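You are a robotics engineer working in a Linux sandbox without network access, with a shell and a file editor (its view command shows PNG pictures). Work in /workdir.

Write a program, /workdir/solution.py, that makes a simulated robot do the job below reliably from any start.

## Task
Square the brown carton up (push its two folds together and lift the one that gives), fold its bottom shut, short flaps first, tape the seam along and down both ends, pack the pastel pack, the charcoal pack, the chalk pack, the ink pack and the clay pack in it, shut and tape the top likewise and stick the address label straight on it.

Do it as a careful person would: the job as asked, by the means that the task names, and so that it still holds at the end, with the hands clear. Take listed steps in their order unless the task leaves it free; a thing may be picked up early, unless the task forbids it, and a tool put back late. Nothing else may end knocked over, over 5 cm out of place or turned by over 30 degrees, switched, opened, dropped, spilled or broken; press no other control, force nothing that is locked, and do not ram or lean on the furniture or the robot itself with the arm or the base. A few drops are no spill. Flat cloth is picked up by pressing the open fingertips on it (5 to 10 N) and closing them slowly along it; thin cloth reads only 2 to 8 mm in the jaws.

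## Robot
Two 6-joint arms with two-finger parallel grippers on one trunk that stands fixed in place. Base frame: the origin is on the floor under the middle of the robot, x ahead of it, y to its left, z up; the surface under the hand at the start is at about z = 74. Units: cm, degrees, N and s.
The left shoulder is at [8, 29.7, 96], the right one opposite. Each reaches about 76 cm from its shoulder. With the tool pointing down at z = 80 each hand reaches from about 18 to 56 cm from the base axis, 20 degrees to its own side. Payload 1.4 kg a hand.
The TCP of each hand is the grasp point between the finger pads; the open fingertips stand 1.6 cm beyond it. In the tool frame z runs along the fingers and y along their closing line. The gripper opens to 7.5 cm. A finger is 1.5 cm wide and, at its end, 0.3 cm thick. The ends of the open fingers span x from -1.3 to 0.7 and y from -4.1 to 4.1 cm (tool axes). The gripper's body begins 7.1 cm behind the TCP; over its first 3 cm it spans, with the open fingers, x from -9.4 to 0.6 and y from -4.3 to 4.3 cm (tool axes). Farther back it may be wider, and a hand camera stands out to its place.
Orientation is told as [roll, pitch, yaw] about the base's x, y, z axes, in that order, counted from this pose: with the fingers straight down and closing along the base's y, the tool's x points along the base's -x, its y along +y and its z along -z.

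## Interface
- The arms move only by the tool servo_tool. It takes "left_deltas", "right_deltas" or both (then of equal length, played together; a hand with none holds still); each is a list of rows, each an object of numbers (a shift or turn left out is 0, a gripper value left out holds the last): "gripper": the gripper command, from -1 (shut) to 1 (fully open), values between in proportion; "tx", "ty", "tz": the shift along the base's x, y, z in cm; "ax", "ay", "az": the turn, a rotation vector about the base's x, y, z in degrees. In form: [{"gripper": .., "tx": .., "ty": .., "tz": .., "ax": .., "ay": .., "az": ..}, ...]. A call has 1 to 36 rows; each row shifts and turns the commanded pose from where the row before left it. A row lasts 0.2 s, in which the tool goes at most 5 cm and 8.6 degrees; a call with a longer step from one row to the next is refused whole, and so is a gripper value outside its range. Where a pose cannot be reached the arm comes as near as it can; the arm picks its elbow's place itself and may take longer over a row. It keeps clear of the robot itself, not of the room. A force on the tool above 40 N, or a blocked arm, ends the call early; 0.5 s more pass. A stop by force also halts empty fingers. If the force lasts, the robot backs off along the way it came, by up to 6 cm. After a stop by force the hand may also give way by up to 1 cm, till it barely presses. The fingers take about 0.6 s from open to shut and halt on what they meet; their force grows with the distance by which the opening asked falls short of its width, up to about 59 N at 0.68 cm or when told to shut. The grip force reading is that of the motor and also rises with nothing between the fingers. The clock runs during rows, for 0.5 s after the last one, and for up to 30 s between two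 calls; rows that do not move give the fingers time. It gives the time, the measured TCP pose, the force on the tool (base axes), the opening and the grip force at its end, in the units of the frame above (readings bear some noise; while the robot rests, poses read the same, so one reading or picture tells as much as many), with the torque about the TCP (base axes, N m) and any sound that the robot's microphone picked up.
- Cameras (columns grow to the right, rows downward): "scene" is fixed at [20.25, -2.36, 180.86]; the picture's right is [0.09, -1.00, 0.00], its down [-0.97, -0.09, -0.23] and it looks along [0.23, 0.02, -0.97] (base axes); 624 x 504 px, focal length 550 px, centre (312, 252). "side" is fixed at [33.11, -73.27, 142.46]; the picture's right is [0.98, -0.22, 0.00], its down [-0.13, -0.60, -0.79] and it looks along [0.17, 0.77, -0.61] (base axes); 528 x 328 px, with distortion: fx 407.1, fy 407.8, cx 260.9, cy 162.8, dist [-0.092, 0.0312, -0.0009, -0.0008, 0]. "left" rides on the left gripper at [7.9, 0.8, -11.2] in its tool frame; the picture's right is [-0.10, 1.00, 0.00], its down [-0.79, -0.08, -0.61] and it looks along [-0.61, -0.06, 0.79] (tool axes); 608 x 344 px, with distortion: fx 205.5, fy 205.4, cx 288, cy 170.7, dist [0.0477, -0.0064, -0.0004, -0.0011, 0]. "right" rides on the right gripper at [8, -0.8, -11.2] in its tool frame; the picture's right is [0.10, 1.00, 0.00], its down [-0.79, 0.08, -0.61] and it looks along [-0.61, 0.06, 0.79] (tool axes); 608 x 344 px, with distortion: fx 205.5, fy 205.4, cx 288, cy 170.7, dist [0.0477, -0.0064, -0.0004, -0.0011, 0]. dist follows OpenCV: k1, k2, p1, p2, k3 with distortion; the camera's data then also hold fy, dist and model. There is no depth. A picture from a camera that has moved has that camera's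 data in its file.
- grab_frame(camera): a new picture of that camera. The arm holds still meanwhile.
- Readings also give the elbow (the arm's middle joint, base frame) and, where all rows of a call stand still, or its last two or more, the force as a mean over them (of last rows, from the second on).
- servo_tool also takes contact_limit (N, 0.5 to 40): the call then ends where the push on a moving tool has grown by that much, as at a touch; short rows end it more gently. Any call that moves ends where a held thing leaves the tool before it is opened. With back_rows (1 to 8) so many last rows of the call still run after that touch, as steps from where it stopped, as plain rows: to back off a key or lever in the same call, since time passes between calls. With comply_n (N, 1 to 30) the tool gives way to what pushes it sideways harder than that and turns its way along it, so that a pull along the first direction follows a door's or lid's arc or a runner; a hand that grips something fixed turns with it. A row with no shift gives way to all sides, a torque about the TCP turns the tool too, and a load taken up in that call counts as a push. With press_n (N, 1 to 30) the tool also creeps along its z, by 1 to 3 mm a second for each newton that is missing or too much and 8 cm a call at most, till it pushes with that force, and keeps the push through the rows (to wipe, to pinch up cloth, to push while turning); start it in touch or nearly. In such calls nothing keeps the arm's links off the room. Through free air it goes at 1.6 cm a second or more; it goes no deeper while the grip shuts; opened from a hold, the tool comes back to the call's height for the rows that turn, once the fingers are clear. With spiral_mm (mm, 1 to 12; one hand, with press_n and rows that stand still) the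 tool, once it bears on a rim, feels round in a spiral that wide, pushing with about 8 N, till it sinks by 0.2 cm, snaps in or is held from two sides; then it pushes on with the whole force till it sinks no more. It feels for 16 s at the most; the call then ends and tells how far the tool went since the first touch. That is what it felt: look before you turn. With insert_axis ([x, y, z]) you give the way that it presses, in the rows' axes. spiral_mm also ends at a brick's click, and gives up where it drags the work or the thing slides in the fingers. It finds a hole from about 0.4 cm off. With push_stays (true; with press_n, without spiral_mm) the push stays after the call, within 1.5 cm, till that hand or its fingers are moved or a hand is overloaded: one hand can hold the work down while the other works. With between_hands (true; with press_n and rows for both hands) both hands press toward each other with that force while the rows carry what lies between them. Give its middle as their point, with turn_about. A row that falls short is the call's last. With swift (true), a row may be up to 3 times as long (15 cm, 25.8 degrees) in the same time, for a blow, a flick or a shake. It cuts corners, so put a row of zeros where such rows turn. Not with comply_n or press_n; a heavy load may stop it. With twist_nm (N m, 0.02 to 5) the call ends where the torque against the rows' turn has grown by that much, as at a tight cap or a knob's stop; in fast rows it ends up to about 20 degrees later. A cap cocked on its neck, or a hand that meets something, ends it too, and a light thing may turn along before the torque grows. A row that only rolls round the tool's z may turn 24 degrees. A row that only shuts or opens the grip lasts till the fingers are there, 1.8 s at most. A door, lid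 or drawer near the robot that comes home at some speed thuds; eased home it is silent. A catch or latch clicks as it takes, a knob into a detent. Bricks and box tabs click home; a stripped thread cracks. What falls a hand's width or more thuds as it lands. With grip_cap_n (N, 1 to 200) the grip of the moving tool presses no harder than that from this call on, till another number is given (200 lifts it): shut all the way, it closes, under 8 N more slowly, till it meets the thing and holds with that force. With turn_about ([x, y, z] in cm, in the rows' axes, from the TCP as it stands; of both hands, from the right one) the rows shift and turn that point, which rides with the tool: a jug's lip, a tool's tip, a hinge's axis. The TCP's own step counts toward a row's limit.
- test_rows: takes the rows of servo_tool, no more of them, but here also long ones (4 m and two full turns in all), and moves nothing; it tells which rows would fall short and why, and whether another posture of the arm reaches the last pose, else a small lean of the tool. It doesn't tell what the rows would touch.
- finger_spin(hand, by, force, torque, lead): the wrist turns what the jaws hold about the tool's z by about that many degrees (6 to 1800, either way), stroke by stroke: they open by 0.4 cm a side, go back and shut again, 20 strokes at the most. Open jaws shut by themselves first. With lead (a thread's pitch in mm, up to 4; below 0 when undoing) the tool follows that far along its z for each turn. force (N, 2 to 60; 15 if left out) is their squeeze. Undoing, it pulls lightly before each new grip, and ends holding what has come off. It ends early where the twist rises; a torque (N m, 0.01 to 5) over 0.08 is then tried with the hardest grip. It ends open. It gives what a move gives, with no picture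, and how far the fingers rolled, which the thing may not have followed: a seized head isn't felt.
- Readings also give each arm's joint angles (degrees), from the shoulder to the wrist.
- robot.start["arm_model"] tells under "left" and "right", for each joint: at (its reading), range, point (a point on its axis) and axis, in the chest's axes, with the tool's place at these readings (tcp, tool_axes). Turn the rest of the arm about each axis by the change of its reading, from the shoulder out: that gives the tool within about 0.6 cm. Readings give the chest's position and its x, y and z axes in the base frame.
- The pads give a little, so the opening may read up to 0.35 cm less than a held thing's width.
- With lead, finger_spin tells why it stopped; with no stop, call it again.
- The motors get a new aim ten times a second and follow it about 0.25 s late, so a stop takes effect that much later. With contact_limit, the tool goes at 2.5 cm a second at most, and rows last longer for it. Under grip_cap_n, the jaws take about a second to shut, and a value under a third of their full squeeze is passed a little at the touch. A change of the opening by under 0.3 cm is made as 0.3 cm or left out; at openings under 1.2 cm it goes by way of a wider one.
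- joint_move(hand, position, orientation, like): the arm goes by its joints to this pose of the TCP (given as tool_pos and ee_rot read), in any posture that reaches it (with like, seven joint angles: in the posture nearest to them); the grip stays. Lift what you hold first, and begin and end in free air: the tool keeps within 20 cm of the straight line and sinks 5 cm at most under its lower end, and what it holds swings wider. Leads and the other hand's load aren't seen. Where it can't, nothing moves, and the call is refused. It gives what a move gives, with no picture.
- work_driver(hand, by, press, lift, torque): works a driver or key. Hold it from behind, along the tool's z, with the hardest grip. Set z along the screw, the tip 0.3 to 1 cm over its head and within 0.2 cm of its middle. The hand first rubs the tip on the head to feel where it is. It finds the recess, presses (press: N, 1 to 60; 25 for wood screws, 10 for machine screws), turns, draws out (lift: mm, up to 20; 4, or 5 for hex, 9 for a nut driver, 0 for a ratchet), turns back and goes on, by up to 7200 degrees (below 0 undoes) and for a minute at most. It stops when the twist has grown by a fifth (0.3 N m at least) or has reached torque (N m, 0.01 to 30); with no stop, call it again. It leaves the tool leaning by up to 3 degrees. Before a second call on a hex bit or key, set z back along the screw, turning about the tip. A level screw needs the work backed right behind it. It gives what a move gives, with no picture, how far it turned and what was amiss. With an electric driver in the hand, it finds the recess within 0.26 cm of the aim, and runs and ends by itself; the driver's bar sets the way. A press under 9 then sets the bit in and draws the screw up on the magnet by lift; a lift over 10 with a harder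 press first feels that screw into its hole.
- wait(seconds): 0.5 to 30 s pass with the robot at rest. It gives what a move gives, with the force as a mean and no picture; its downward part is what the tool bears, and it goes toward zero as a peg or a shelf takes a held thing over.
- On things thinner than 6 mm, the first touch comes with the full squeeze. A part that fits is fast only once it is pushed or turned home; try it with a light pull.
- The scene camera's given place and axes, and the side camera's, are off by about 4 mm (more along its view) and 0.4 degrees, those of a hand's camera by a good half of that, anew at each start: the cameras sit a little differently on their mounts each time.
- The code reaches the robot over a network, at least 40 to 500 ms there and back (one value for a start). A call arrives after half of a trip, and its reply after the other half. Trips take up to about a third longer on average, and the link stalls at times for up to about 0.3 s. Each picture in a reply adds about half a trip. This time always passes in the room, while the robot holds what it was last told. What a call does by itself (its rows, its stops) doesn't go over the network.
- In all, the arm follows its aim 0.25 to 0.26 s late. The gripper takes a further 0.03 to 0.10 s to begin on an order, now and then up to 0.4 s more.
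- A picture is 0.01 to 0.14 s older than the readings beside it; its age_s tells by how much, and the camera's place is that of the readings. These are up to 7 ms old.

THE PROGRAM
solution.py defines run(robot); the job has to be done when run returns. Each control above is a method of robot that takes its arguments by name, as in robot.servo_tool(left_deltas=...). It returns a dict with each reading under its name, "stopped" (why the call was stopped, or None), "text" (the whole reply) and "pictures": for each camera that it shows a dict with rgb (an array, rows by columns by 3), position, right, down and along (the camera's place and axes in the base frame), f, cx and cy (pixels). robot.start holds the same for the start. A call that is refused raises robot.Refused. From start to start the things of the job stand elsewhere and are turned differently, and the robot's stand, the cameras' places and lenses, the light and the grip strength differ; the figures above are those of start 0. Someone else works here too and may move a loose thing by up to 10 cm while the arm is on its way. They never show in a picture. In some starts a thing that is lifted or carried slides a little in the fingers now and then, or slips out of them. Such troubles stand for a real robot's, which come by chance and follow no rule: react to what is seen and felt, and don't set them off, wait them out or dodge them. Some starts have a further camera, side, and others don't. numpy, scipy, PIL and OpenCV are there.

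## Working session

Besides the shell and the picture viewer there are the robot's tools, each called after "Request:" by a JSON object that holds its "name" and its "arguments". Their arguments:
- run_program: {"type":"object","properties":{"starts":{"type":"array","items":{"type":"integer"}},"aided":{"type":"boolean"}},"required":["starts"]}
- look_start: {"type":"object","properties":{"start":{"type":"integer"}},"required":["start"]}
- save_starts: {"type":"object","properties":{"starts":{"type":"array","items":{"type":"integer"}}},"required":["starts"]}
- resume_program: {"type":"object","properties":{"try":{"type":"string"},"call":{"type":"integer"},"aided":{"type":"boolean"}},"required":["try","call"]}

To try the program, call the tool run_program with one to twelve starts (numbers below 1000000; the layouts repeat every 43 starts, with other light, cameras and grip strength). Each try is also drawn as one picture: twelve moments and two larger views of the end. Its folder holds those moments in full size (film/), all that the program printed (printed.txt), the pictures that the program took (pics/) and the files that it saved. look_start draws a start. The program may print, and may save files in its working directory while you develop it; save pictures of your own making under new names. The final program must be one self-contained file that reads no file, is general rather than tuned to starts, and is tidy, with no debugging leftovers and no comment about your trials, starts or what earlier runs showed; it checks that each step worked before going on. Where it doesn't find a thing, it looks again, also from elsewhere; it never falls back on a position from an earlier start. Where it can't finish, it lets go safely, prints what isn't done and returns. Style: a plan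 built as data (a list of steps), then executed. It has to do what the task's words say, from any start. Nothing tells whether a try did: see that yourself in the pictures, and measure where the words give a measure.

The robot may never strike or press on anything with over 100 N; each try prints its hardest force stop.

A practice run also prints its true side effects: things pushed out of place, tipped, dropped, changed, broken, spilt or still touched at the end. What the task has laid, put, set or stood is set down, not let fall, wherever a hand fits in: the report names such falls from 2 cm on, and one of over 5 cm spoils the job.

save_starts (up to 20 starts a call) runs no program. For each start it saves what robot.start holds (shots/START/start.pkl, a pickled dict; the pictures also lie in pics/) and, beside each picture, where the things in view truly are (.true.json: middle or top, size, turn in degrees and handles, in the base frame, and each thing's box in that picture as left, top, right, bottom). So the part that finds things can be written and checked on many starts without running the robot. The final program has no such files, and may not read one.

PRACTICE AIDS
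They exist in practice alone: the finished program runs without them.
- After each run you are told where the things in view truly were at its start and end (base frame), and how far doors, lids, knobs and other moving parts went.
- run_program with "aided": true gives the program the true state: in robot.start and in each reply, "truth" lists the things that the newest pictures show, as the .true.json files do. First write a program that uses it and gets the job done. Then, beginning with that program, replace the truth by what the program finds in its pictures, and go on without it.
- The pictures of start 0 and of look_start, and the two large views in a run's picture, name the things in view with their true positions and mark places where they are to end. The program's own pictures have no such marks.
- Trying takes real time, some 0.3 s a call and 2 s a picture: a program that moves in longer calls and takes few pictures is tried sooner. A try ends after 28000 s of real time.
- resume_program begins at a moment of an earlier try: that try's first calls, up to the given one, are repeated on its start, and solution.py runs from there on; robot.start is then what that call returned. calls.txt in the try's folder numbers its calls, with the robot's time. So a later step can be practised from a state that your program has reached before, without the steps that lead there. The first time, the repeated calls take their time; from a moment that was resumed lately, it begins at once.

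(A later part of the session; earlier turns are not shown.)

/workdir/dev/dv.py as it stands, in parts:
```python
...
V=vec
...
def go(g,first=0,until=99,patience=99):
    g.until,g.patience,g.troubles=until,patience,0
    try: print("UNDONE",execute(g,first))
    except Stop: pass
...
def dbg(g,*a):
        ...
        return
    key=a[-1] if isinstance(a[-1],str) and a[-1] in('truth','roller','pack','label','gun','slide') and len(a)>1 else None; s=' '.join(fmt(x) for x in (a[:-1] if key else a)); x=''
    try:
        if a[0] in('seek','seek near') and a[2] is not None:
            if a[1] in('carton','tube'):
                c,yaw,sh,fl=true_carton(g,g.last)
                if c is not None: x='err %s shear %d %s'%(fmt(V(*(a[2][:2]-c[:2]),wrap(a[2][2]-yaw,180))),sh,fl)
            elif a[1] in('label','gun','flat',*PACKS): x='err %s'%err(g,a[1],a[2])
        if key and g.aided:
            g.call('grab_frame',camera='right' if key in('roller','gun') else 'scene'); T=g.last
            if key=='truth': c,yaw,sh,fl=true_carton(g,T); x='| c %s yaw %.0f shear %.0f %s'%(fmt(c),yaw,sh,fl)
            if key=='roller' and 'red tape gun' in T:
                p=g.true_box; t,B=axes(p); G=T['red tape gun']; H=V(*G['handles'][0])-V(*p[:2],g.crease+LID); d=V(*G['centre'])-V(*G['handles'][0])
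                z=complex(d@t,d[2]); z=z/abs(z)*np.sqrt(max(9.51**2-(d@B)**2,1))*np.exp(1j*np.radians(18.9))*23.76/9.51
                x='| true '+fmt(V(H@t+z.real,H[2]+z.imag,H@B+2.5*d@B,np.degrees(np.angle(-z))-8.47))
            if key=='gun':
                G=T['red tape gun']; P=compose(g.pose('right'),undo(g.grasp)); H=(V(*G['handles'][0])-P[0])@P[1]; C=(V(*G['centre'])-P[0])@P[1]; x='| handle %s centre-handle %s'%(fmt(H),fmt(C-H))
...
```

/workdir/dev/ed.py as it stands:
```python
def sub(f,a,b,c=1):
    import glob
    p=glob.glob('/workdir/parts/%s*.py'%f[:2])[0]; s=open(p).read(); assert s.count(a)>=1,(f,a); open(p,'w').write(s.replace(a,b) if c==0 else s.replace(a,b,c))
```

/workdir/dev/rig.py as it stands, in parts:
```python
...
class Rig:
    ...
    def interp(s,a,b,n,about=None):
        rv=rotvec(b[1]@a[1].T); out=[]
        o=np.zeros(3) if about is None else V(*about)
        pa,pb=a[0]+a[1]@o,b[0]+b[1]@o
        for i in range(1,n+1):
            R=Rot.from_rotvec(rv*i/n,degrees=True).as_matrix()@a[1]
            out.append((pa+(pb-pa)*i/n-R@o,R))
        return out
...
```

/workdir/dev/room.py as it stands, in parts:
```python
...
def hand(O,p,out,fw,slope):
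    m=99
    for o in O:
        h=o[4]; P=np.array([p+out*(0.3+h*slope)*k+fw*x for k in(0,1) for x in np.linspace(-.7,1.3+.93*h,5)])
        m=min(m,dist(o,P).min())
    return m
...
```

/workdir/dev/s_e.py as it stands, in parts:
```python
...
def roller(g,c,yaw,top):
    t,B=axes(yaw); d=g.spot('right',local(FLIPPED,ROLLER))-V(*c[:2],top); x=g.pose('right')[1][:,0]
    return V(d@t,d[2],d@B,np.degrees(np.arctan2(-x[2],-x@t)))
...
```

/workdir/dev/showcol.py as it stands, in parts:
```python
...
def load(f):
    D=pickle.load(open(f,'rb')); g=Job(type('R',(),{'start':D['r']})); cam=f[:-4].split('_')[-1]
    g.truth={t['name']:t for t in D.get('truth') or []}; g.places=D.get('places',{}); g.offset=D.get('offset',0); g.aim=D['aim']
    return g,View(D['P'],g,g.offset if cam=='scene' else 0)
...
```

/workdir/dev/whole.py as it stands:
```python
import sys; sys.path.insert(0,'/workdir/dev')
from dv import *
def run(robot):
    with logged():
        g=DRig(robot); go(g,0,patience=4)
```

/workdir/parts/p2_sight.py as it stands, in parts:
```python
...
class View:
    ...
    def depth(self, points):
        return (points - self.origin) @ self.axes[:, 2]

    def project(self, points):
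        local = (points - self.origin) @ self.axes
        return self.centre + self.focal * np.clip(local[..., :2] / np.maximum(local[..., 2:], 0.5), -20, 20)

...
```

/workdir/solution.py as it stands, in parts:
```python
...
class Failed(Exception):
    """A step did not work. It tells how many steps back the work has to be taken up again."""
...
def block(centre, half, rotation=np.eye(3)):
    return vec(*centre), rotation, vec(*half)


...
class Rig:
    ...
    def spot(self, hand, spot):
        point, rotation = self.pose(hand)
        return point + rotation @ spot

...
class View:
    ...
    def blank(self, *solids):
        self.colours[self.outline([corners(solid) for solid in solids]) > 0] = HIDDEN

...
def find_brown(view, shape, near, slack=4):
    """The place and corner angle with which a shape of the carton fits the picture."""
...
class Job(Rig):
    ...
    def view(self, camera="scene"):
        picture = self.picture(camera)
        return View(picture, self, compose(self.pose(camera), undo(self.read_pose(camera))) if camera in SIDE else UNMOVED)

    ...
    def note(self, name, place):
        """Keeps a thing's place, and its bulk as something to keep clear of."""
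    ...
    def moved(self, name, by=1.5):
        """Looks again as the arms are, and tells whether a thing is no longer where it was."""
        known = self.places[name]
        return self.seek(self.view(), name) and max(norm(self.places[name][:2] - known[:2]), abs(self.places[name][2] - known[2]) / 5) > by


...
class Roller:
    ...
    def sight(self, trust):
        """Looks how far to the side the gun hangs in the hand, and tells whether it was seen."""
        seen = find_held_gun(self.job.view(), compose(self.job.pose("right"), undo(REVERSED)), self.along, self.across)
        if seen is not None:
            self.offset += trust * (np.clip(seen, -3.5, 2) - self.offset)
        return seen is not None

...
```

```bash
cd /workdir; cat parts/p1*
```

```text
# ---------------------------------------------------------------- the arms

UPPER_ARM, FOREARM, WRIST, HAND, HAND_OFFSET, ELBOW_KINK = 26.4, 25.22, 7.4, 16.63, 4.4, 13.76
JOINT_LOW, JOINT_HIGH = vec(-148, -88, 27, -88, 2, -118), vec(173, 118, 175, 88, 178, 118)
JOINT_STIFFNESS = vec(80, 80, 80, 10, 10, 10) * 100
OPEN, NO_LOAD, GUN_SAG, OUT_OF_REACH = 7.5, np.zeros((0, 4)), 5, "out of reach"


def arm_base(hand):
    return vec(6, 30 * SIDE[hand], 96)


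def forward(hand, q):
    """Tool point, tool axes and the chain shoulder, elbow, wrist, hand for joint angles (..., 6)."""
    s = SIDE[hand]
    q1, q2, q3, q4, q5, q6 = (q[..., i, None] for i in range(6))
    out = cos(q1) * X - s * sin(q1) * Y
    side = np.cross(Z, out)
    shoulder = arm_base(hand) + 2 * out
    elbow = shoulder + UPPER_ARM * (sin(q2) * out + cos(q2) * Z)
    wrist = elbow + FOREARM * (sin(q2 + q3 - ELBOW_KINK) * out + cos(q2 + q3 - ELBOW_KINK) * Z)
    link = sin(q2 + q3 + q4) * out + cos(q2 + q3 + q4) * Z
    root = wrist + WRIST * link
    z = sin(q5) * link - s * cos(q5) * side
    across = sin(q5) * side + s * cos(q5) * link
    y = cos(q6) * across - s * sin(q6) * np.cross(z, across)
    x = np.cross(y, z)
    return root + HAND * z + HAND_OFFSET * x, np.stack([x, y, z], -1), (shoulder, elbow, wrist, root)


def inverse(hand, point, rotation):
    """Joint angles for poses, and their margin in degrees; an arm near full stretch has little margin, too."""
    s = SIDE[hand]
    x, y, z = (rotation[..., i] for i in range(3))
    d = point - HAND * z - HAND_OFFSET * x - arm_base(hand)
    out = unit(d * (1, 1, 0))
    side = np.cross(Z, out)
    swing = np.degrees(np.arcsin(np.clip((z * side).sum(-1), -1, 1)))
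    pitch = np.degrees(np.arctan2(-z[..., 2], (z * out).sum(-1)))
    link = cos(pitch)[..., None] * out - sin(pitch)[..., None] * Z
    u, v = (d * out).sum(-1) - 2 - WRIST * cos(pitch), d[..., 2] + WRIST * sin(pitch)
    span = np.hypot(u, v)
    bend = np.degrees(np.arccos(np.clip((span ** 2 - UPPER_ARM ** 2 - FOREARM ** 2) / (2 * UPPER_ARM * FOREARM), -1, cos(14.5))))
    q2 = np.degrees(np.arctan2(u, v) - np.arctan2(FOREARM * sin(bend), UPPER_ARM + FOREARM * cos(bend)))
    q3 = bend + ELBOW_KINK
    across = cos(swing)[..., None] * side - sin(swing)[..., None] * link
    roll = np.degrees(np.arctan2((np.cross(across, y) * z).sum(-1), (across * y).sum(-1)))
    q = np.stack([-s * heading(d), q2, q3, pitch - q2 - q3 + 90, 90 + s * swing, -s * roll], -1)
    slack = UPPER_ARM + FOREARM - span
    return q, np.minimum(np.minimum(q - JOINT_LOW, JOINT_HIGH - q).min(-1), 2.5 * (slack - 0.4))


def stacked(poses):
    return np.array([pose[0] for pose in poses]), np.array([pose[1] for pose in poses])


def truly(hand, q, errors):
    """The pose of an arm that reads these joint angles, given the errors of its six joints and of its place."""
    return shifted(forward(hand, q + errors[:6]), errors[6:])


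def told(hand, points, rotations, errors):
    """The joint angles that an arm with these errors reads at true poses."""
    return inverse(hand, points - errors[6:], rotations)[0] - errors[:6]


def commands(hand, poses, errors):
    """What to ask of an arm with these errors; at a joint's limit, the tool's turn gives way."""
    points, rotations = stacked(poses)
    for _ in range(3):
        q = np.clip(told(hand, points, rotations, errors), JOINT_LOW + 1, JOINT_HIGH - 1)
        rotations = truly(hand, q, errors)[1]
    return list(zip(*forward(hand, q)[:2]))


def pushing(hand, pose, spot, force):
    """The aim with which the soft joints bring a spot of the tool to bear with this force at this pose."""
    q = inverse(hand, *pose)[0]
    point, rotation, _ = forward(hand, q + np.vstack([np.zeros(6), 0.01 * np.eye(6)]))
    spots = point + rotation @ spot
    torque = (spots[1:] - spots[0]) @ force / np.radians(0.01)
    return forward(hand, np.clip(q + np.degrees(torque / JOINT_STIFFNESS), JOINT_LOW + 1, JOINT_HIGH - 1))[:2]


def bearing(hand, spot, point, rotation, force):
    """The aim with which a spot of the tool bears on a point with this force."""
    return pushing(hand, placing(spot, point, rotation), spot, force)


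def hand_balls(width):
    """Balls (x, y, z, radius) in tool axes that fill the gripper and its camera."""
    finger = [(-0.3, 0.2, 1.0, 0.6), (-0.6, 0.3, -0.8, 1.0), (-2.2, 0.3, -1.0, 0.7), (-0.8, 0.7, -3.2, 1.3),
              (-3.8, 0.5, -3.4, 1.2), (-1.0, 0.9, -5.8, 1.5), (-4.0, 0.8, -5.8, 1.5), (-6.6, 0.6, -6.0, 1.3)]
    balls = [(x, s * (y + width / 2), z, r) for x, y, z, r in finger for s in (-1, 1)]
    balls += [(x, y, -8.8, 1.8) for x in (-1.2, -4.4, -7.6) for y in (-3, 0, 3)]
    balls += [(-4.4, 0, -12.5, 3.3), (1.5, 0, -12, 1.0), (4.5, 0, -12, 1.0), (8.5, 0, -12.2, 2.0)]
    return np.array(balls)


def arm_balls(hand, q, balls):
    """Centres (..., n, 3) and radii (n) of the balls of a whole arm."""
    point, rotation, (shoulder, elbow, wrist, root) = forward(hand, q)
    motor = root + 5.2 * np.cross(unit(root - wrist), unit(np.cross(Z, wrist - arm_base(hand))))
    links = [elbow + f * (wrist - elbow) for f in (0, 0.25, 0.5, 0.75, 1)] + [root, motor, (shoulder + elbow) / 2]
    tool = point[..., None, :] + balls[:, :3] @ np.swapaxes(rotation, -1, -2)
    return np.concatenate([np.stack(links, -2), tool], -2), np.r_[5, 4, 3.6, 3.6, 4, 4, 3.4, 4.5, balls[:, 3]]


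def block(centre, half, rotation=np.eye(3)):
    return vec(*centre), rotation, vec(*half)


def block_distance(solid, points):
    centre, rotation, half = solid
    d = np.abs((points - centre) @ rotation) - half
    return norm(np.maximum(d, 0)) + np.minimum(d.max(-1), 0)


BODY = {"body plate": block((-4, 0, 82.5), (20.5, 45, 3.7)), "body mast": block((-4.4, 0, 130), (2.5, 2.5, 45)),
        **{f"body {hand}": block(arm_base(hand) - 4 * Z, (5, 4.5, 7.2)) for hand in SIDE}}


def body_gap(hand, q, balls):
    """The least gap between an arm and the robot's body, or between its hand and its own upper arm."""
    centres, radii = arm_balls(hand, q, balls)
    shoulder, elbow = (point[..., None, :] for point in forward(hand, q)[2][:2])
    tool = centres[..., -len(balls):, :] - shoulder
    share = np.clip((tool * (elbow - shoulder)).sum(-1, keepdims=True) / UPPER_ARM ** 2, 0, 1)
    gaps = [block_distance(solid, centres) - radii for solid in BODY.values()]
    return np.concatenate(gaps + [norm(tool - share * (elbow - shoulder)) - balls[:, 3] - 3.3], -1).min(-1)


def part_way(a, b, share):
    return a[0] + share * (b[0] - a[0]), Rotation.from_rotvec(share * turn_between(a[1], b[1]), degrees=True).as_matrix() @ a[1]


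def paced(hand, way):
    """A pose for each row of a way through four sets of joint angles, slower at its ends."""
    f = np.linspace(0, 3, 241)
    q = np.array([np.interp(f, range(4), joint) for joint in way.T]).T
    points, rotations, _ = forward(hand, q)
    spins = Rotation.from_matrix(rotations[1:] @ np.swapaxes(rotations[:-1], 1, 2)).magnitude()
    rows = np.max([norm(np.diff(points, axis=0)) / 4.6, np.degrees(spins) / 8, np.abs(np.diff(q, axis=0)).max(1) / 10], 0)
    rows = np.r_[0, np.cumsum(rows * np.interp(f[1:], (0, 0.3, 2.6, 3), (1.6, 1, 1, 1.8)) + 1e-6)]
    marks = np.interp(np.linspace(0, rows[-1], int(rows[-1]) + 2)[1:], rows, f)
    return list(zip(*forward(hand, np.array([np.interp(marks, range(4), joint) for joint in way.T]).T)[:2]))


class Rig:
    """Moves the arms, and knows what they must keep clear of."""

    def __init__(self, robot):
        self.robot, self.reading, self.sounds = robot, robot.start, ""
        self.adrift = set()
        self.errors = dict.fromkeys(SIDE, np.zeros(9))
        self.aim, self.asked = ({hand: self.read_pose(hand) for hand in SIDE} for _ in range(2))
        self.held, self.load = dict.fromkeys(SIDE), dict.fromkeys(SIDE, NO_LOAD)
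        self.solids = {"table": block((80, 0, TABLE - 5), (70, 120, 5)), **BODY}
        self.random = np.random.default_rng(0)

    def read_pose(self, hand):
        rotation = Rotation.from_euler("xyz", self.reading[hand + "_ee_rot"], degrees=True).as_matrix()
        return vec(*self.reading[hand + "_tool_pos"]), rotation @ DOWN

    def corrected(self, hand, pose):
        return truly(hand, inverse(hand, *pose)[0], self.errors[hand])

    def pose(self, hand):
        return self.corrected(hand, self.read_pose(hand))

    def spot(self, hand, spot):
        point, rotation = self.pose(hand)
        return point + rotation @ spot

    def width(self, hand):
        return self.reading[hand + "_width"]

    def force(self, hand):
        return vec(*self.reading[hand + "_force"])

    def hold(self, hand, name, balls=NO_LOAD):
        """Keeps what a hand carries, and its bulk as balls in tool axes."""
        self.held[hand], self.load[hand] = name, balls

    def call(self, control, **arguments):
        reply = getattr(self.robot, control)(**arguments)
        self.sounds += "".join(line for line in reply["text"].splitlines() if "heard" in line)
        if "left_tool_pos" in reply:
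            self.reading = reply
        return reply

    def wait(self, seconds):
        self.call("wait", seconds=seconds)

    def rows(self, hand, path):
        """The rows that lead a hand through poses, and what it has been asked after none, one and more of them."""
        rows, asked = [], [self.asked[hand]]
        for pose in commands(hand, path, self.errors[hand]):
            shift, spin = pose[0] - asked[-1][0], turn_between(asked[-1][1], pose[1])
            share = 1 / max(1, norm(shift) / 4.95, norm(spin) / 8.5)
            rows.append(dict(zip(("tx", "ty", "tz", "ax", "ay", "az"), (share * np.r_[shift, spin]).round(4).tolist())))
            asked.append(part_way(asked[-1], pose, share))
        return rows, asked

    def play(self, paths, widths=None, hold=0, may_stop=False, **options):
        """Runs the hands through lists of poses, a row each. Where they may stop, it tells why they did.

        A hand goes on where it grazes the edge of its reach, and where a thing that it only pushed leaves its open fingers.
        """
        count, done, lost = max(len(path) for path in paths.values()) + hold, 0, 0
        paths = {hand: path + path[-1:] * (count - len(path)) for hand, path in paths.items()}
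        while done < count:
            parts = {hand: self.rows(hand, path[done:done + 36]) for hand, path in paths.items()}
            for hand, width in (widths or {}).items():
                parts[hand][0][0]["gripper"] = float(np.clip(2 * width / OPEN - 1, -1, 1))
            reply = self.call("servo_tool", **{hand + "_deltas": rows for hand, (rows, _) in parts.items()}, **options)
            short = re.search(r"(left|right) hand out of reach.*?row (\d+):.*?short by ([\d.]+) cm and ([\d.]+)", reply["text"])
            played, stop = int(short[2]) if short else min(36, count - done), reply["stopped"]
            done += played
            for hand, (_, asked) in parts.items():
                self.aim[hand], self.asked[hand] = paths[hand][done - 1], asked[played]
            if stop:
                self.take_up()
            elif short:
                hand, lost = short[1], lost + float(short[3]) + float(short[4]) / 5 + 0.2
                self.adrift.add(hand)
                if lost > 3 or "other arm" in short[0]:
                    stop, self.asked[hand] = OUT_OF_REACH, parts[hand][1][played - 1]
                    self.aim[hand] = self.corrected(hand, self.asked[hand])
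            if stop:
                gone = re.search(r"row (\d+) \((left|right) hand\): the held thing left", stop)
                if gone and not self.held[gone[2]] and self.width(gone[2]) > 1:
                    done -= max(played - int(gone[1]), 1)
                elif may_stop:
                    return stop
                else:
                    raise Failed(f"the move was stopped: {stop}")
        return None

    def take_up(self):
        """Goes on from where the hands are read to be, as the robot does after a stop."""
        for hand in SIDE:
            self.aim[hand], self.asked[hand] = self.pose(hand), self.read_pose(hand)
            self.adrift.add(hand)

    def strayed(self, hand):
        """Whether a hand is farther from what it was asked than its load explains."""
        (point, rotation), asked = self.read_pose(hand), self.asked[hand]
        return max(norm(point - asked[0]), norm(turn_between(rotation, asked[1])) / 2.5) > (11 if self.held[hand] == "gun" else 3.8)

    def in_free_air(self, hand):
        return self.clearance(hand, inverse(hand, *stacked([self.aim[hand], self.pose(hand)]))[0]).min() > 2

    def rejoin(self, hand):
        """Gives a hand that was stopped, has fallen short or has strayed a known command again, if it is in free air."""
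        if (hand in self.adrift or self.strayed(hand)) and self.in_free_air(hand):
            pose = self.read_pose(hand) if self.strayed(hand) else self.asked[hand]
            dbg(self, "STRAYED" if self.strayed(hand) else "rejoin", hand, self.read_pose(hand)[0] - self.asked[hand][0], turn_between(self.asked[hand][1], self.read_pose(hand)[1]))
            with suppress(self.robot.Refused):
                self.call("joint_move", hand=hand, position=pose[0].tolist(), like=self.reading[hand + "_joint angles"],
                          orientation=Rotation.from_matrix(pose[1] @ DOWN).as_euler("xyz", degrees=True).tolist())
                self.aim[hand], self.asked[hand] = self.corrected(hand, pose), pose
                self.adrift.discard(hand)

    def follow(self, ways, speed=3.0, spin=7.0, **options):
        """Moves the hands together on straight lines through lists of poses."""
        paths = {hand: [self.aim[hand]] for hand in ways}
        for goals in zip(*ways.values()):
            count = 1
            for hand, goal in zip(ways, goals):
                last = paths[hand][-1]
                joints = np.abs(inverse(hand, *goal)[0] - inverse(hand, *last)[0]).max()
                count = max(count, norm(goal[0] - last[0]) / speed, norm(turn_between(last[1], goal[1])) / spin, joints / 9)
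            for hand, goal in zip(ways, goals):
                last = paths[hand][-1]
                paths[hand] += [part_way(last, goal, share) for share in np.linspace(0, 1, int(count + 1.9999))[1:]]
        return self.play({hand: path[1:] for hand, path in paths.items()}, **options)

    def line(self, hand, *poses, width=None, **options):
        return self.follow({hand: poses}, widths=None if width is None else {hand: width}, **options)

    def shift(self, hand, by, **options):
        return self.line(hand, shifted(self.aim[hand], by), **options)

    def grip(self, hand, width, **options):
        if self.line(hand, self.aim[hand], width=width, hold=3, may_stop=True, **options):
            self.wait(0.5)

    def settle(self, hand, point, within=0.2, tries=2):
        """Takes out what friction and load leave between the tool and a point."""
        for _ in range(tries):
            error = point - self.pose(hand)[0]
            if norm(error) > within:
                self.shift(hand, np.clip(error, -3, 3), hold=1, may_stop=True)

    def gaps(self, hand, q, width=None, ignore=(), other=True):
        """The gaps between an arm, with its load, and each of the solids, the robot's body and the other arm."""
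        balls = np.vstack([hand_balls(self.width(hand) if width is None else width), self.load[hand]])
        centres, radii = arm_balls(hand, q, balls)
        if self.held[hand] == "gun":
            load = slice(-len(self.load[hand]), None)
            centres, radii = np.concatenate([centres, centres[..., load, :] - GUN_SAG * Z], -2), np.r_[radii, radii[load]]
        gaps = [(block_distance(solid, centres) - radii).min(-1) for name, solid in self.solids.items()
                if not name.startswith(ignore)]
        gaps.append(body_gap(hand, told(hand, *forward(hand, q)[:2], self.errors[hand]), balls[:len(hand_balls(0))]) - 0.7)
        if other:
            far = "right" if hand == "left" else "left"
            balls = np.vstack([hand_balls(self.width(far)), self.load[far]])
            others, sizes = arm_balls(far, inverse(far, *self.pose(far))[0], balls)
            squares = (centres ** 2).sum(-1)[..., None] + (others ** 2).sum(-1) - 2 * centres @ others.T
            gaps.append((np.sqrt(np.maximum(squares, 0)) - radii[:, None] - sizes).min((-1, -2)) - 3.5)
        return np.array(gaps)

    def clearance(self, *arm, **options):
        return self.gaps(*arm, **options).min(0)

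    def route(self, hand, goal, width):
        """Joint angles through which an arm gets to a pose with room to spare."""
        (start, _), (end, margin) = inverse(hand, *self.aim[hand]), inverse(hand, *goal)
        if margin < 0:
            raise Failed(f"the {hand} arm cannot reach {goal[0].round()}")
        ends = self.gaps(hand, np.array([[start, end]]), width) - 0.3
        f = np.linspace(0, 1, 25)
        wanted = np.minimum(3, np.minimum(ends[..., :1] + 8 * f, ends[..., 1:] + 8 * (1 - f)))
        mix = np.array([np.interp(f, (0, 1 / 3, 2 / 3, 1), row) for row in np.eye(4)]).T
        best = straight = start + np.linspace(0, 1, 4)[:, None] * (end - start)
        cost, short, shortenings = np.inf, np.inf, 0
        for spread in (0, 10, 15, 25, 25, 15, 30, 10, 20, 10, 30, 10, 5):
            ways = best + np.zeros((60 if spread else 1, 1, 1))
            if short < 0.2:
                ways, spread = ways[:30] + self.random.uniform(0, 0.6, (30, 4, 6)) * (straight - best), 3
                shortenings += 1
            ways[:, 1:3] += spread * self.random.normal(size=(len(ways), 1, 6)) * (0.7, 1, 1, 1, 1, 0.5)
            ways[:, 1:3] += spread * self.random.normal(size=(len(ways), 2, 6)) * 0.4
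            ways[:, 1:3] = np.clip(ways[:, 1:3], JOINT_LOW + (5, 60, 32, 2, 8, 0), JOINT_HIGH - (5, 5, 4, 2, 8, 0))
            ways[:, 1:3, 2] = np.maximum(ways[:, 1:3, 2], 75 - ways[:, 1:3, 1])
            lack = np.maximum(wanted - self.gaps(hand, mix @ ways, width), 0).max((0, -1))
            costs = 500 * np.maximum(lack, 0.15) + norm(np.diff(ways, axis=1)).sum(-1)
            if costs.min() < cost:
                best, cost, short = ways[costs.argmin()], costs.min(), lack[costs.argmin()]
            if short < 0.2 and (shortenings == 4 or abs(best - straight).max() < 10):
                break
        if short > 2:
            raise Failed(f"the {hand} arm finds no free way to {goal[0].round()}")
        return best

    def travel(self, hand, goal, width=None, hold=0):
        """Moves a hand through free air, round what is in the way."""
        for _ in range(3):
            self.rejoin(hand)
            way = self.route(hand, goal, None if width is None else max(width, self.width(hand)))
            stop = self.play({hand: paced(hand, way)}, None if width is None else {hand: width}, hold, may_stop=True)
            if not stop and self.strayed(hand):
                dbg(self, "STRAYED at end", hand, self.read_pose(hand)[0] - self.asked[hand][0], turn_between(self.asked[hand][1], self.read_pose(hand)[1]))
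                stop = OUT_OF_REACH if self.in_free_air(hand) else f"the {hand} hand is held up"
            if stop != OUT_OF_REACH:
                break
        if stop:
            raise Failed(f"the move was stopped: {stop}")
        self.rejoin(hand)
```

```bash
cd /workdir; sed -n '/^def berth_pose/,$p' parts/p8*
```

```text
def berth_pose(job, name, s, b, z):
    """The pose that holds a pack's top so far along and across the carton, at a height; the hand leans away from the wall."""
    place, (_, aside, _, twist) = job.places["carton"], BERTHS[name]
    top = on(place, (s, -b - job.off_across, z))
    return reachable(pack_pose(top, place[2] + twist - 180, 0, 0 if twist else 10 * np.sign(aside)))


def sight_carton(job, name):
    """Learns how far across from its known place the left hand's camera, between the long flaps, sees the carton."""
    place, size, (point, rotation), view = job.places["carton"], PACKS[name][1], job.pose("left"), job.view("left")
    view.blank(block(point + rotation[:, 2] * size[2] / 2, size / 2 + 0.4, rotation))
    seen = find_brown(view, lambda values: carton_shape(values, UPRIGHT, job.flaps), place, 0.3)
    dbg(job, "carton from the hand", None if seen is None else (at_height(seen - place, 0) @ np.array(axes(place)).T, seen[2:] - place[2:]))
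    if seen is not None and abs(seen[2] - place[2]) < 10:
        job.off_across = np.clip(at_height(seen - place, 0) @ axes(place)[1], -2.5, 2.5)


def lower_pack(job, name, way, leeway):
    """Lowers a pack through points (along, across, height), and lets go of it if it gets down to within the leeway."""
    start, *way = [berth_pose(job, name, *point) for point in way]
    job.line("left", start, speed=2, hold=1)
    job.settle("left", start[0], 0.3, 1)
    lag = (job.aim["left"][0] - job.pose("left")[0]) * (1, 1, 0)
    dbg(job, "entry", name, lag, "pack")
    job.line("left", *[shifted(pose, lag) for pose in way], speed=1.2, spin=5, hold=1)
    dbg(job, "lowered", name, job.pose("left")[0] - way[-1][0], job.force("left"), "pack")
    job.settle("left", way[-1][0], 0.3, 1)
    job.shift("left", -1.5 * Z, speed=0.7, hold=1)
    dbg(job, "stowed", name, job.pose("left")[0][2] - way[-1][0][2] + HOVER, job.force("left"), "pack")
    if job.pose("left")[0][2] < way[-1][0][2] - HOVER + leeway:
        job.grip("left", PACKS[name][1][1] + 0.9)
        job.hold("left", None)
    out = backed((job.pose("left")[0], way[-1][1]), 3.2)
    job.line("left", out, *[pose for pose in way[-3::-1] if pose[0][2] > out[0][2]], shifted(start, Z / 2), speed=2)


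def stow(job, name, offset):
    """Puts the pack in the hand into the carton, the hand's body before its camera. Where it is held up, it tries a little to the side."""
    size, (entry, aside, floor, twist) = PACKS[name][1], BERTHS[name]
    low, s = floor + size[2] + HOVER, np.clip(0.25 - offset, -0.8, 0.6)
    if twist:
        way = np.array([(0, entry + offset / 2, 86.5), (0, aside, 85.2), (0, aside, low)])
    else:
        way = np.array([(1.5, entry, 86.5), (1.5, entry, 84.2), (-0.8, entry, 83.6), (s, aside, max(82, low)), (s, aside, low)])
    over = partial(berth_pose, job, name, *way[0, :2])
    for _ in range(3):
        job.travel("left", over(94.5 + size[2]), hold=2)
        if not job.moved("carton"):
            break
    if not twist:
        sight_carton(job, name)
    job.line("left", over(94.5 + size[2]), over(91), speed=2)
    for nudge, leeway in ((0, 1.7), (0.9, 1.4), (-0.9, 1.2), (1.8, 1.2)):
        if job.held["left"]:
            lower_pack(job, name, way + nudge * np.sign(aside) * Y, leeway)
    job.line("left", over(97), speed=2)
    if job.held["left"]:
        raise Failed("the hand did not get down into the carton")


def inside(job, name):
    """Whether a pack is seen in the carton: by the scene camera, or else by its colour from above. Shaded card can pass for orange."""
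    carton, view, colour = job.find("carton"), job.view(), PACKS[name][0]
    place = find_pack(view, name, around(carton, 11), BERTHS[name][2])
    dbg(job, "berth", name, None if place is None else (at_height(place, 0) - at_height(carton, 0)) @ np.array(axes(carton)).T, "pack")
    if colour == "orange" and job.seek(view, name):
        return False
    if place is not None:
        return True
    job.travel("left", berth_pose(job, "pastel", 0, 1.5, 98), hold=2)
    share, count = job.view("left").share([corners(standing(carton, (20, 13, 6), TABLE + 1))], colour)
    dbg(job, "from above", share * count)
    job.travel("left", ASIDE)
    return share * count > 450


def pack(job, name):
    if name not in job.solids and inside(job, name):
        return
    steer(job, 90, 2.2)
    job.find(name)
    stow(job, name, seize(job, name))
    job.travel("left", ASIDE)
    if not inside(job, name) and job.seek(job.view(), name):
        raise Failed(f"the {name} pack is not in the carton")
```

```bash
cd /workdir; cat dev/rol4.py; grep -h " roller " runs/139_start50/log.txt | cut -c1-170 | head -42
```

```text
import re,sys,glob,numpy as np
for f in sorted(sum([glob.glob('/workdir/runs/%s*/log.txt'%r) for r in sys.argv[1:]],[])):
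    blocks=re.split(r'=====',open(f).read())
    for b in blocks:
        if ' sight ' not in b: continue
        S=[float(x) for x in re.findall(r'sight (-?[\d.]+)',b)]; R=[]
        for m in re.finditer(r'roller \[([^\]]*)\] \[([^\]]*)\].*?true \[([^\]]*)\]',b):
            a,r,t=(np.array(m[i].split(),float) for i in (1,2,3)); R.append((a[0],a[2],r[1],r[2],t[2],len(a)))
        R=np.array(R)
        wall=R[(R[:,1]>72)&(R[:,5]==5)]; lid=R[(R[:,1]<=69)&(R[:,1]>45)&(R[:,2]>0.5)&(R[:,5]==5)]; lid2=R[(R[:,1]==38)&(R[:,2]>0.5)]; w2=R[(R[:,1]==38)&(R[:,5]==4)]
        print(f[14:26],b.split()[0],'sights',S,'| true-read wall %.1f lid %.1f lid2 %.1f w2 %.1f'%tuple((x[:,4]-x[:,3]).mean() if len(x) else np.nan for x in(wall,lid,lid2,w2)),'| true',' '.join('%.1f..%.1f'%(x[:,4].min(),x[:,4].max()) for x in(wall,lid,lid2,w2) if len(x)))
[277 t457] roller [-15.5   3.5  76. ] [-15.    2.8   0.4] 0 None | true [-14.3   2.4  -1.1  77.3] F [-5.2 -1.3 -8.2]
[280 t459] roller [-16.   -2.5  76. ] [-14.1  -5.2  -0.2] 0.7 None | true [-14.1  -5.5  -1.2  79.6] F [ 5.1  1.5 -2.2]
[282 t460] roller [-15.7  -2.5  76. ] [-14.5  -4.8   0.8] 1.8 None | true [-14.1  -5.4  -0.9  79.9] F [ 1.7  0.  -3.7]
[284 t462] roller [-15.5  -3.9  76. ] [-14.2  -6.6   0.6] 1.5 None | true [-14.3  -7.2  -0.8  79.4] F [ 4.7  1.1 -3.5]
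[286 t466] roller [-12.6  -3.9  76.    7. ] [-11.9  -6.3   1.1] 1.5 None | true [-12.6  -6.8  -0.5  77.6] F [ 9.6 -1.7 -3.6]
[288 t468] roller [-11.9  -4.3  76.    6.    3. ] [-11.9  -4.7   1.5] 0.2 None | true [-12.4  -5.2  -0.2  75.8] F [ 8.8 -0.7 -3.1]
[290 t469] roller [-11.9  -3.1  76.    6.    3. ] [-12.   -4.6   1.5] -0.3 None | true [-12.4  -5.2  -0.2  75.8] F [ 5.6 -2.3 -6.6]
[292 t471] roller [-11.9  -1.9  76.    6.    3. ] [-12.   -3.1   1.5] -0.5 None | true [-12.4  -3.7  -0.3  75.8] F [ 6.3 -2.3 -6.6]
[294 t472] roller [-11.9  -0.7  74.8   6.    3. ] [-12.   -1.9   1.6] -0.7 None | true [-12.3  -2.4  -0.2  75.5] F [ 5.5 -3.2 -5.9]
[296 t473] roller [-11.9   0.5  73.3   6.    3. ] [-11.9  -0.4   1.7] -0.8 None | true [-12.4  -0.9  -0.1  73.2] F [ 5.5 -3.3 -5.9]
[298 t475] roller [-11.9   1.7  71.5   4.5   3. ] [-10.    1.8   2.1] -1.0 None | true [-7.6  1.2  1.4 76.3] F [-0.4 -1.6 -2.5]
[300 t478] roller [-9.9  1.2 69.   0.  -5. ] [-9.1  1.5  0.7] -1.5 None | true [-9.1  1.2 -0.8 70.3] F [1.1 1.1 4.9]
[302 t480] roller [-8.1  1.2 69.   0.5 -5. ] [-8.6  1.5  1. ] -0.4 None | true [-8.7  1.2 -0.7 68.8] F [ 2.3 -0.2  5.5]
[304 t482] roller [-6.4  1.2 69.   0.5 -5. ] [-7.2  1.5  1.4] -0.1 None | true [-7.5  1.2 -0.  67.5] F [2.7 0.5 3.6]
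[306 t483] roller [-4.6  1.2 69.   0.5 -5. ] [-5.5  1.5  1.3] -0.3 None | true [-5.7  1.2 -0.2 67.5] F [3.9 0.9 4.5]
[310 t491] roller [-1.   1.2 62.   0.5 -5. ] [-1.   1.5  1.5] -0.2 None | true [-1.3  1.1  0.1 62. ] F [1.6 1.7 4.5]
[313 t494] roller [ 2.5  1.2 55.   0.5 -5. ] [2.4 1.4 1.7] -0.5 None | true [ 2.1  1.1  0.3 54.9] F [1.  1.6 4. ]
[316 t497] roller [ 6.   1.2 48.   0.5 -5. ] [6.3 1.3 1.5] -0.5 None | true [ 5.9  1.   0.2 48.2] F [2.  1.6 3.2]
[322 t508] roller [ 7.   1.2 38.   0.  -5. ] [7.1 1.2 1.2] -0.1 None | true [ 6.7  1.1 -0.  38. ] F [-0.5 -1.   3. ]
[324 t510] roller [ 7.8  1.2 38.   0.  -5. ] [7.2 1.1 1.3] 0.4 None | true [ 6.8  1.1  0.  36.6] F [ 1.2 -2.8  1.8]
[326 t511] roller [ 8.6  1.2 38.   0.  -5. ] [7.7 1.1 1.2] 0.7 None | true [ 7.2  1.1 -0.1 35.9] F [ 0.6 -4.2  1.1]
[328 t513] roller [ 9.4  1.2 38.   0.  -5. ] [8.3 1.1 1.3] 0.9 None | true [ 7.8  1.1  0.1 35.4] F [ 0.  -3.4  0.2]
[330 t514] roller [10.2  1.2 38.   0.  -5. ] [9.1 1.1 1.4] 1.0 None | true [ 8.6  1.   0.3 35.5] F [ 0.5 -3.2  0.7]
[332 t516] roller [11.   1.2 38.   0.  -5. ] [9.9 1.1 1.5] 0.9 None | true [ 9.4  1.   0.4 35.5] F [-0.4 -3.  -0.3]
[334 t517] roller [11.8  1.2 38.   0.  -5. ] [10.7  1.1  1.5] 0.8 None | true [10.2  1.1  0.3 35.5] F [ 1.4 -3.2  1.4]
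[336 t518] roller [12.6  1.2 38.   0.  -5. ] [13.1 -0.2  1.7] 0.7 None | true [13.6 -2.4  0.4 39.8] F [-0.5 -2.1 -3.6]
[338 t520] roller [12.3  0.5 38. ] [13.3 -1.3  1.6] 0.4 None | true [13.1 -1.5  1.  38.1] F [ 0.2  1.3 -3.6]
[340 t522] roller [11.6 -0.9 38.  -4. ] [12.4 -1.6  1.7] 0.3 None | true [12.6 -2.1  0.8 38.1] F [-4.8  3.3 -2.9]
[342 t524] roller [11.6 -0.9 38.  -9. ] [ 9.9 -1.4  0.3] 0.2 None | true [10.3 -1.8 -0.5 35.4] F [-5.2  4.4 -3.3]
[344 t526] roller [ 11.6  -2.3  38.  -10. ] [ 8.4 -1.5 -0.2] 1.6 None | true [ 8.6 -1.7 -1.1 32.9] F [-5.6  0.4 -3.4]
[346 t528] roller [ 11.6  -4.   38.  -10. ] [ 8.2 -3.  -0.3] 1.6 None | true [ 8.7 -3.4 -1.2 33.7] F [-6.3  1.1 -2.1]
[348 t529] roller [ 11.6  -5.6  38.  -10. ] [ 8.3 -4.5 -0.3] 1.6 None | true [ 8.7 -4.9 -1.3 33.6] F [-5.2  1.2 -2.9]
[350 t532] roller [11.6 -5.5 55.  -7. ] [ 7.2 -6.1 -0.8] 1.6 None | true [ 7.5 -6.4 -2.1 46.9] F [-4.6  0.6 -5.1]
[352 t534] roller [13.2 -5.  57. ] [12.6 -7.2  1.2] 1.6 None | true [12.6 -7.7  0.  56. ] F [-0.5  0.5 -6.2]
[359 t544] roller [ 8.7 11.  52. ] [9.4 9.8 2.3] 1.4 None | true [14.7  9.5  2.8 54.3] F [-1.1 -2.2 -6.4]
[866 t1326] roller [-15.5   3.5  76. ] [-15.4   2.7   0.9] 0 None | true [-14.5   2.1  -0.3  76.7] F [-4.2 -2.4 -5.7]
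[869 t1328] roller [-16.   -2.5  76. ] [-15.   -2.7   1.1] 1.0 None | true [-15.   -2.9   0.4  77.2] F [ 0.5  0.2 -2.7]
[871 t1329] roller [-15.7  -2.5  76. ] [-14.6  -3.7   0.8] 1.3 None | true [-14.2  -4.1  -0.2  78.4] F [ 1.9  1.8 -3.2]
[873 t1331] roller [-15.5  -5.   76. ] [-14.5  -5.6   0.7] 1.1 None | true [-14.5  -5.8  -0.2  77.2] F [ 1.8 -0.2 -2.5]
[875 t1335] roller [-12.6  -5.   76.    7. ] [-11.8  -7.1   0.7] 1.1 None | true [-12.5  -7.4  -0.4  77.2] F [10.4 -3.  -3.5]
[877 t1337] roller [-11.8  -5.1  76.    6.    3. ] [-11.9  -5.7   1.3] 0.3 None | true [-12.5  -6.1  -0.2  75.5] F [ 9.3 -2.3 -4.9]
[879 t1339] roller [-11.8  -3.9  76.    6.    3. ] [-11.9  -4.8   1.5] -0.0 None | true [-12.4  -5.3   0.1  75.2] F [ 4.8 -1.8 -6.7]
```

```bash
cd /workdir; cp -r parts parts_140; cd dev; sed -i "s/if key and g.aided:/if key and g.aided and key in getattr(g,'peek',()):/" dv.py; cat > e.py <<'EOF'
from ed import sub
sub('p7','''    if job.moved("carton", 2.2):
        raise Failed("the carton has been moved")
    job.note("carton", place)
    if not roller.sight(0.8) and not roller.sight(0.8):
        raise Failed("the gun is not seen in the hand")
''','''    if not job.failures and job.moved("carton", 2.2):
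        raise Failed("the carton has been moved")
    job.note("carton", place)
    roller.sight(0.8)
''')
sub('p7','''        """Looks how far to the side the gun hangs in the hand, and tells whether it was seen."""''','''        """Looks how far to the side the gun hangs in the hand."""''')
sub('p7','''            self.offset += trust * (np.clip(seen, -3.5, 2) - self.offset)
        return seen is not None
''','''            self.offset += trust * (np.clip(seen, -3.5, 2) - self.offset)
''')
sub('p7','''    roller.go((wall + 2, 1.7, 69), (wall + 2, 1.2, 69, 0, -5))
    for s in np.linspace(wall + 2, -4.6, 4)[1:]:
        if roller.go((s, 1.2, 69, 0.5, -5))[0] < s - 3:
''','''    roller.origin += np.clip(roller.go((wall + 2, 1.7, 69), (wall + 2, 1.2, 69, 0, -6))[1] - 1.2, -1.5, 0) * Z
    for s in np.linspace(wall + 2, -4.6, 4)[1:]:
        if roller.go((s, 1.2, 69, 0.5, -7))[0] < s - 3:
''')
sub('p7','''        roller.go((s, 1.2, 60 - 2 * s, 0.5, -5))
''','''        roller.go((s, 1.2, 60 - 2 * s, 0.5, -7))
''')
sub('p7','''    edge, level = roller.go((7, 1.2, 38, 0, -5))
    for goal in np.arange(7.8, 17, 0.8):
        s, up = roller.go((goal, 1.2, 38, 0, -5))
''','''    edge, level = roller.go((7, 1.2, 38, 0, -8))
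    for goal in np.arange(7.8, 17, 0.8):
        s, up = roller.go((goal, 1.2, 38, 0, np.interp(edge, (8, 9.5), (-8, -5.5))))
''')
sub('p8','np.clip(0.25 - offset, -0.8, 0.6)','np.clip(-0.15 - offset, -1.1, 0.6)')
sub('p4','''        elif name == "carton":
            place = find_brown(''','''        elif name == "carton":
            view.blank(*[block(self.spot("right", ball[:3]), [ball[3] + 0.5] * 3) for ball in self.load["right"]])
            place = find_brown(''')
EOF
python3 e.py; cd ..; cp dev/whole.py solution.py; cat dev/S.sh; cat dev/lg.sh
```

```text
# usage: dev/S.sh RUN : troubles of a batch
for d in /workdir/runs/$1_start*; do echo "--- $(basename $d)"; grep -E "^=====|TROUBLE|Could|STRAY|!!|UNDONE|Error" $d/log.txt | awk '/^=====/{h=$2;next}{print "s" h,$0}' | cut -c1-${W:-170}; done
#!/bin/bash
# lg.sh run [from-step] [to-step]
for d in $(ls -d /workdir/runs/$1 /workdir/runs/$1_* 2>/dev/null); do echo "--- $(basename $d)"; sed -n "/===== ${2:-[0-9]*} /,/===== ${3:-99} /p" $d/log.txt | grep -v -E "^ +(File|\^|~|try|g=|raise|g\.tag|route|return|job\.|self\.)|CHECK|Traceback" | sed -E 's/ (bb|fb|lb|rb)90//g; s/ shear (8[6-9]|9[0-4])//; s/ +/ /g; s/\[ /[/g' | cut -c1-${W:-150}; done
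```

```bash
cd /workdir/dev; cat g2.py vw.py; ls ../runs/139_start73/ | grep -E "p1(39|4)" | head -20; ls ../runs/140_start90 ../runs/140_start90/pics | tail -12
```

```text
from vw import *
ims=[]
def gp(place):
    x,y,yaw,up,pitch,roll=np.r_[place,0,0,0][:6]
    return vec(x,y,GUN_Z+up),turn(Z,yaw)@turn(Y,pitch)@turn(X,roll)
for f,pl,z in (('137_start7/p049',(51.4,-41.1,168,-0.8,-4,180),-2.8),('137_start7/p051',(51.4,-41.1,168,-0.8,-4,180),-2.8),('137_start7/p050',(51.4,-41.1,168,-0.8,-4,180),-2.8)):
    v,D,r=load(f); p,R=gp(pl)
    gx,gy=np.meshgrid(np.arange(-10,30,.05),np.arange(10,-8,-.05))
    px=v.project(p+np.stack([gx,gy,z+0*gx],-1)@R.T).astype(np.float32)
    im=cv2.remap(v.rgb,px[...,0],px[...,1],cv2.INTER_LINEAR)[:,:,::-1].copy()
    pal=np.array([(200,120,60),(128,128,128),(60,100,140),(0,140,255),(0,255,255),(0,0,255),(0,200,0),(255,0,0),(30,30,30),(255,255,255),(255,0,255)],np.uint8)
    cm=pal[cv2.remap(v.colours,px[...,0],px[...,1],cv2.INTER_NEAREST)]
    for x in range(-10,30,5): cv2.line(im,((x+10)*20,0),((x+10)*20,360),(0,255,0),1)
    for y in range(-5,10,5): cv2.line(im,(0,(10-y)*20),(800,(10-y)*20),(0,255,0),1)
    ims.append(np.hstack([im,cm]))
cv2.imwrite('/workdir/v/m.png',np.vstack(ims))
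"""views of saved pictures"""
from dv import *
import dv
class FR(Rig):
    def __init__(s,D): s.reading=D['r']; s.errors=D['errors']; s.load=dict.fromkeys(SIDE,NO_LOAD)
def load(f):
    D=pickle.load(open(f if f.startswith('/') else glob.glob('/workdir/runs/'+f+'*.pkl')[0],'rb')); r=FR(D); cam=[c for c in('left','right','scene','side') if c in os.path.basename(f if f.startswith('/') else glob.glob('/workdir/runs/'+f+'*.pkl')[0]).split('_')[-1]][0]
    v=View(D['P'],r,compose(r.pose(cam),undo(r.read_pose(cam))) if cam in SIDE else UNMOVED); return v,D,r
def tc(D):
    T={t['name']:t for t in D['truth']}; g=type('G',(),{'truth':T}); c,yaw,sh,fl=true_carton(g,T); return V(*c[:2],yaw,sh) if c is not None else None
p139_s24_scene.pkl
p139_s24_scene.png
p140_s24_scene.pkl
p140_s24_scene.png
p141_s24_side.pkl
p141_s24_side.png
p142_s24_right.pkl
p142_s24_right.png
p143_s24_right.pkl
p143_s24_right.png
p144_s24_right.pkl
p144_s24_right.png
p145_s24_scene.pkl
p145_s24_scene.png
p146_s24_scene.pkl
p146_s24_scene.png
p147_s24_scene.pkl
p147_s24_scene.png
p148_s24_side.pkl
p148_s24_side.png
386_scene.json
386_scene.png
387_scene.json
387_scene.png
388_side.json
388_side.png
390_right.json
390_right.png
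392_right.json
392_right.png
394_right.json
394_right.png
```

```bash
cd /workdir/dev; cat > g3.py <<'EOF'
from vw import *
ims=[]
pal=np.array([(200,120,60),(128,128,128),(60,100,140),(0,140,255),(0,255,255),(0,0,255),(0,200,0),(255,0,0),(30,30,30),(255,255,255),(255,0,255)],np.uint8)
for f in ('139_start73/p140','139_start73/p141','138_start71/p052','137_start7/p049'):
    v,D,r=load(f); G=[t for t in D['truth'] if 'gun' in t['name']][0]; print(f,G)
    c=v.project(V(*G['centre'])).astype(int); s=int(20*v.focal[0]/v.depth(V(*G['centre'])))
    M=np.array([[200/s,0,200-c[0]*200/s],[0,200/s,200-c[1]*200/s]])
    ims.append(np.vstack([cv2.warpAffine(v.rgb[:,:,::-1],M,(400,400)),pal[cv2.warpAffine(v.colours,M,(400,400),flags=cv2.INTER_NEAREST)]]))
cv2.imwrite('/workdir/v/m.png',np.hstack(ims))
EOF
OMP_NUM_THREADS=1 python3 g3.py
```

```text
Traceback (most recent call last):
  File "/workdir/dev/g3.py", line 5, in <module>
    v,D,r=load(f); G=[t for t in D['truth'] if 'gun' in t['name']][0]; print(f,G)
                     ~~~~~~~~~~~~~~~~~~~~~~~~~~~~~~~~~~~~~~~~~~~~~^^^
IndexError: list index out of range
```

View /workdir/v/m.png

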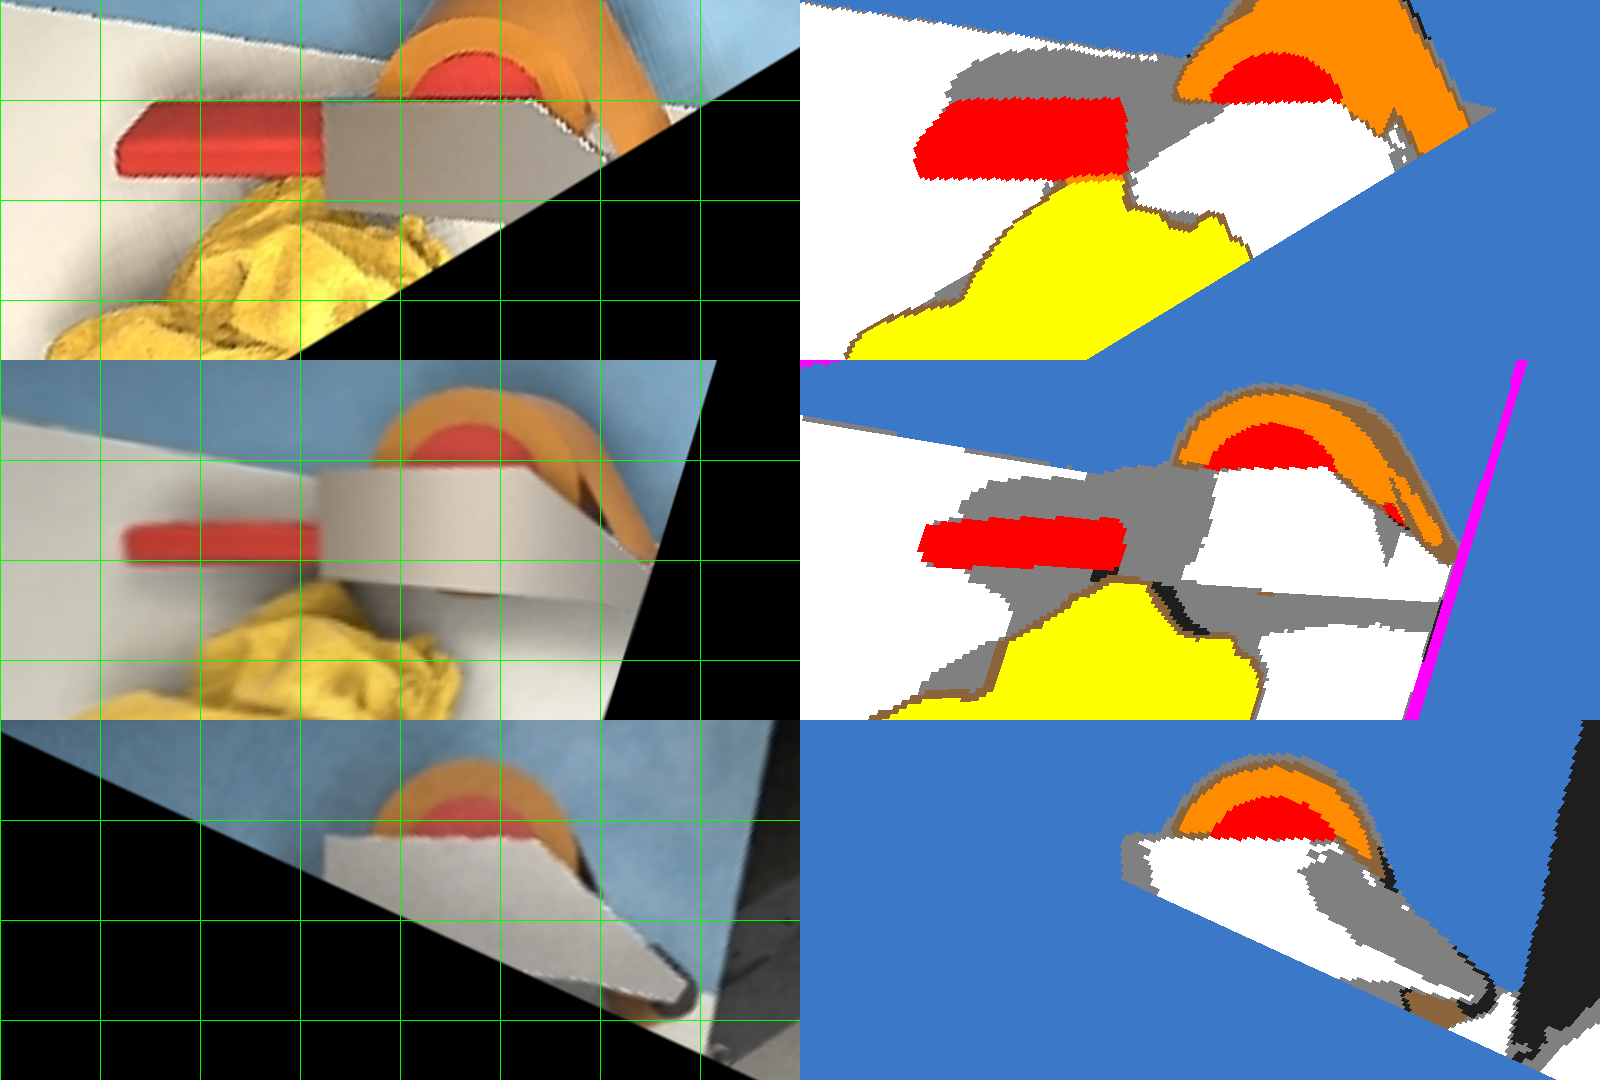

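```bash
cd /workdir/dev; cat > g3.py <<'EOF'
from vw import *
ims=[]
pal=np.array([(200,120,60),(128,128,128),(60,100,140),(0,140,255),(0,255,255),(0,0,255),(0,200,0),(255,0,0),(30,30,30),(255,255,255),(255,0,255)],np.uint8)
for f,C in (('139_start73/p140',(54,-18,80)),('139_start73/p141',(54,-18,80)),('138_start71/p052',(54,-22,78)),('137_start7/p049',(43,-39,77))):
    v,D,r=load(f); print(f,[t for t in D['truth'] if 'gun' in t['name']]); C=V(*C)
    c=v.project(C).astype(int); s=int(20*v.focal[0]/v.depth(C))
    M=np.array([[200/s,0,200-c[0]*200/s],[0,200/s,200-c[1]*200/s]])
    ims.append(np.vstack([cv2.warpAffine(v.rgb[:,:,::-1],M,(400,400)),pal[cv2.warpAffine(v.colours,M,(400,400),flags=cv2.INTER_NEAREST)]]))
cv2.imwrite('/workdir/v/m.png',np.hstack(ims))
EOF
OMP_NUM_THREADS=1 python3 g3.py
```

```text
139_start73/p140 []
139_start73/p141 []
138_start71/p052 []
137_start7/p049 [{'name': 'red tape gun', 'centre': [42.6, -36.8, 76.7], 'size': [30.7, 12.5, 5.8], 'yaw': 169.0, 'tilt': 176, 'foot_top_z': [72.8, 80.7], 'handles': [[51.4, -40.4, 76.1]]}]
```

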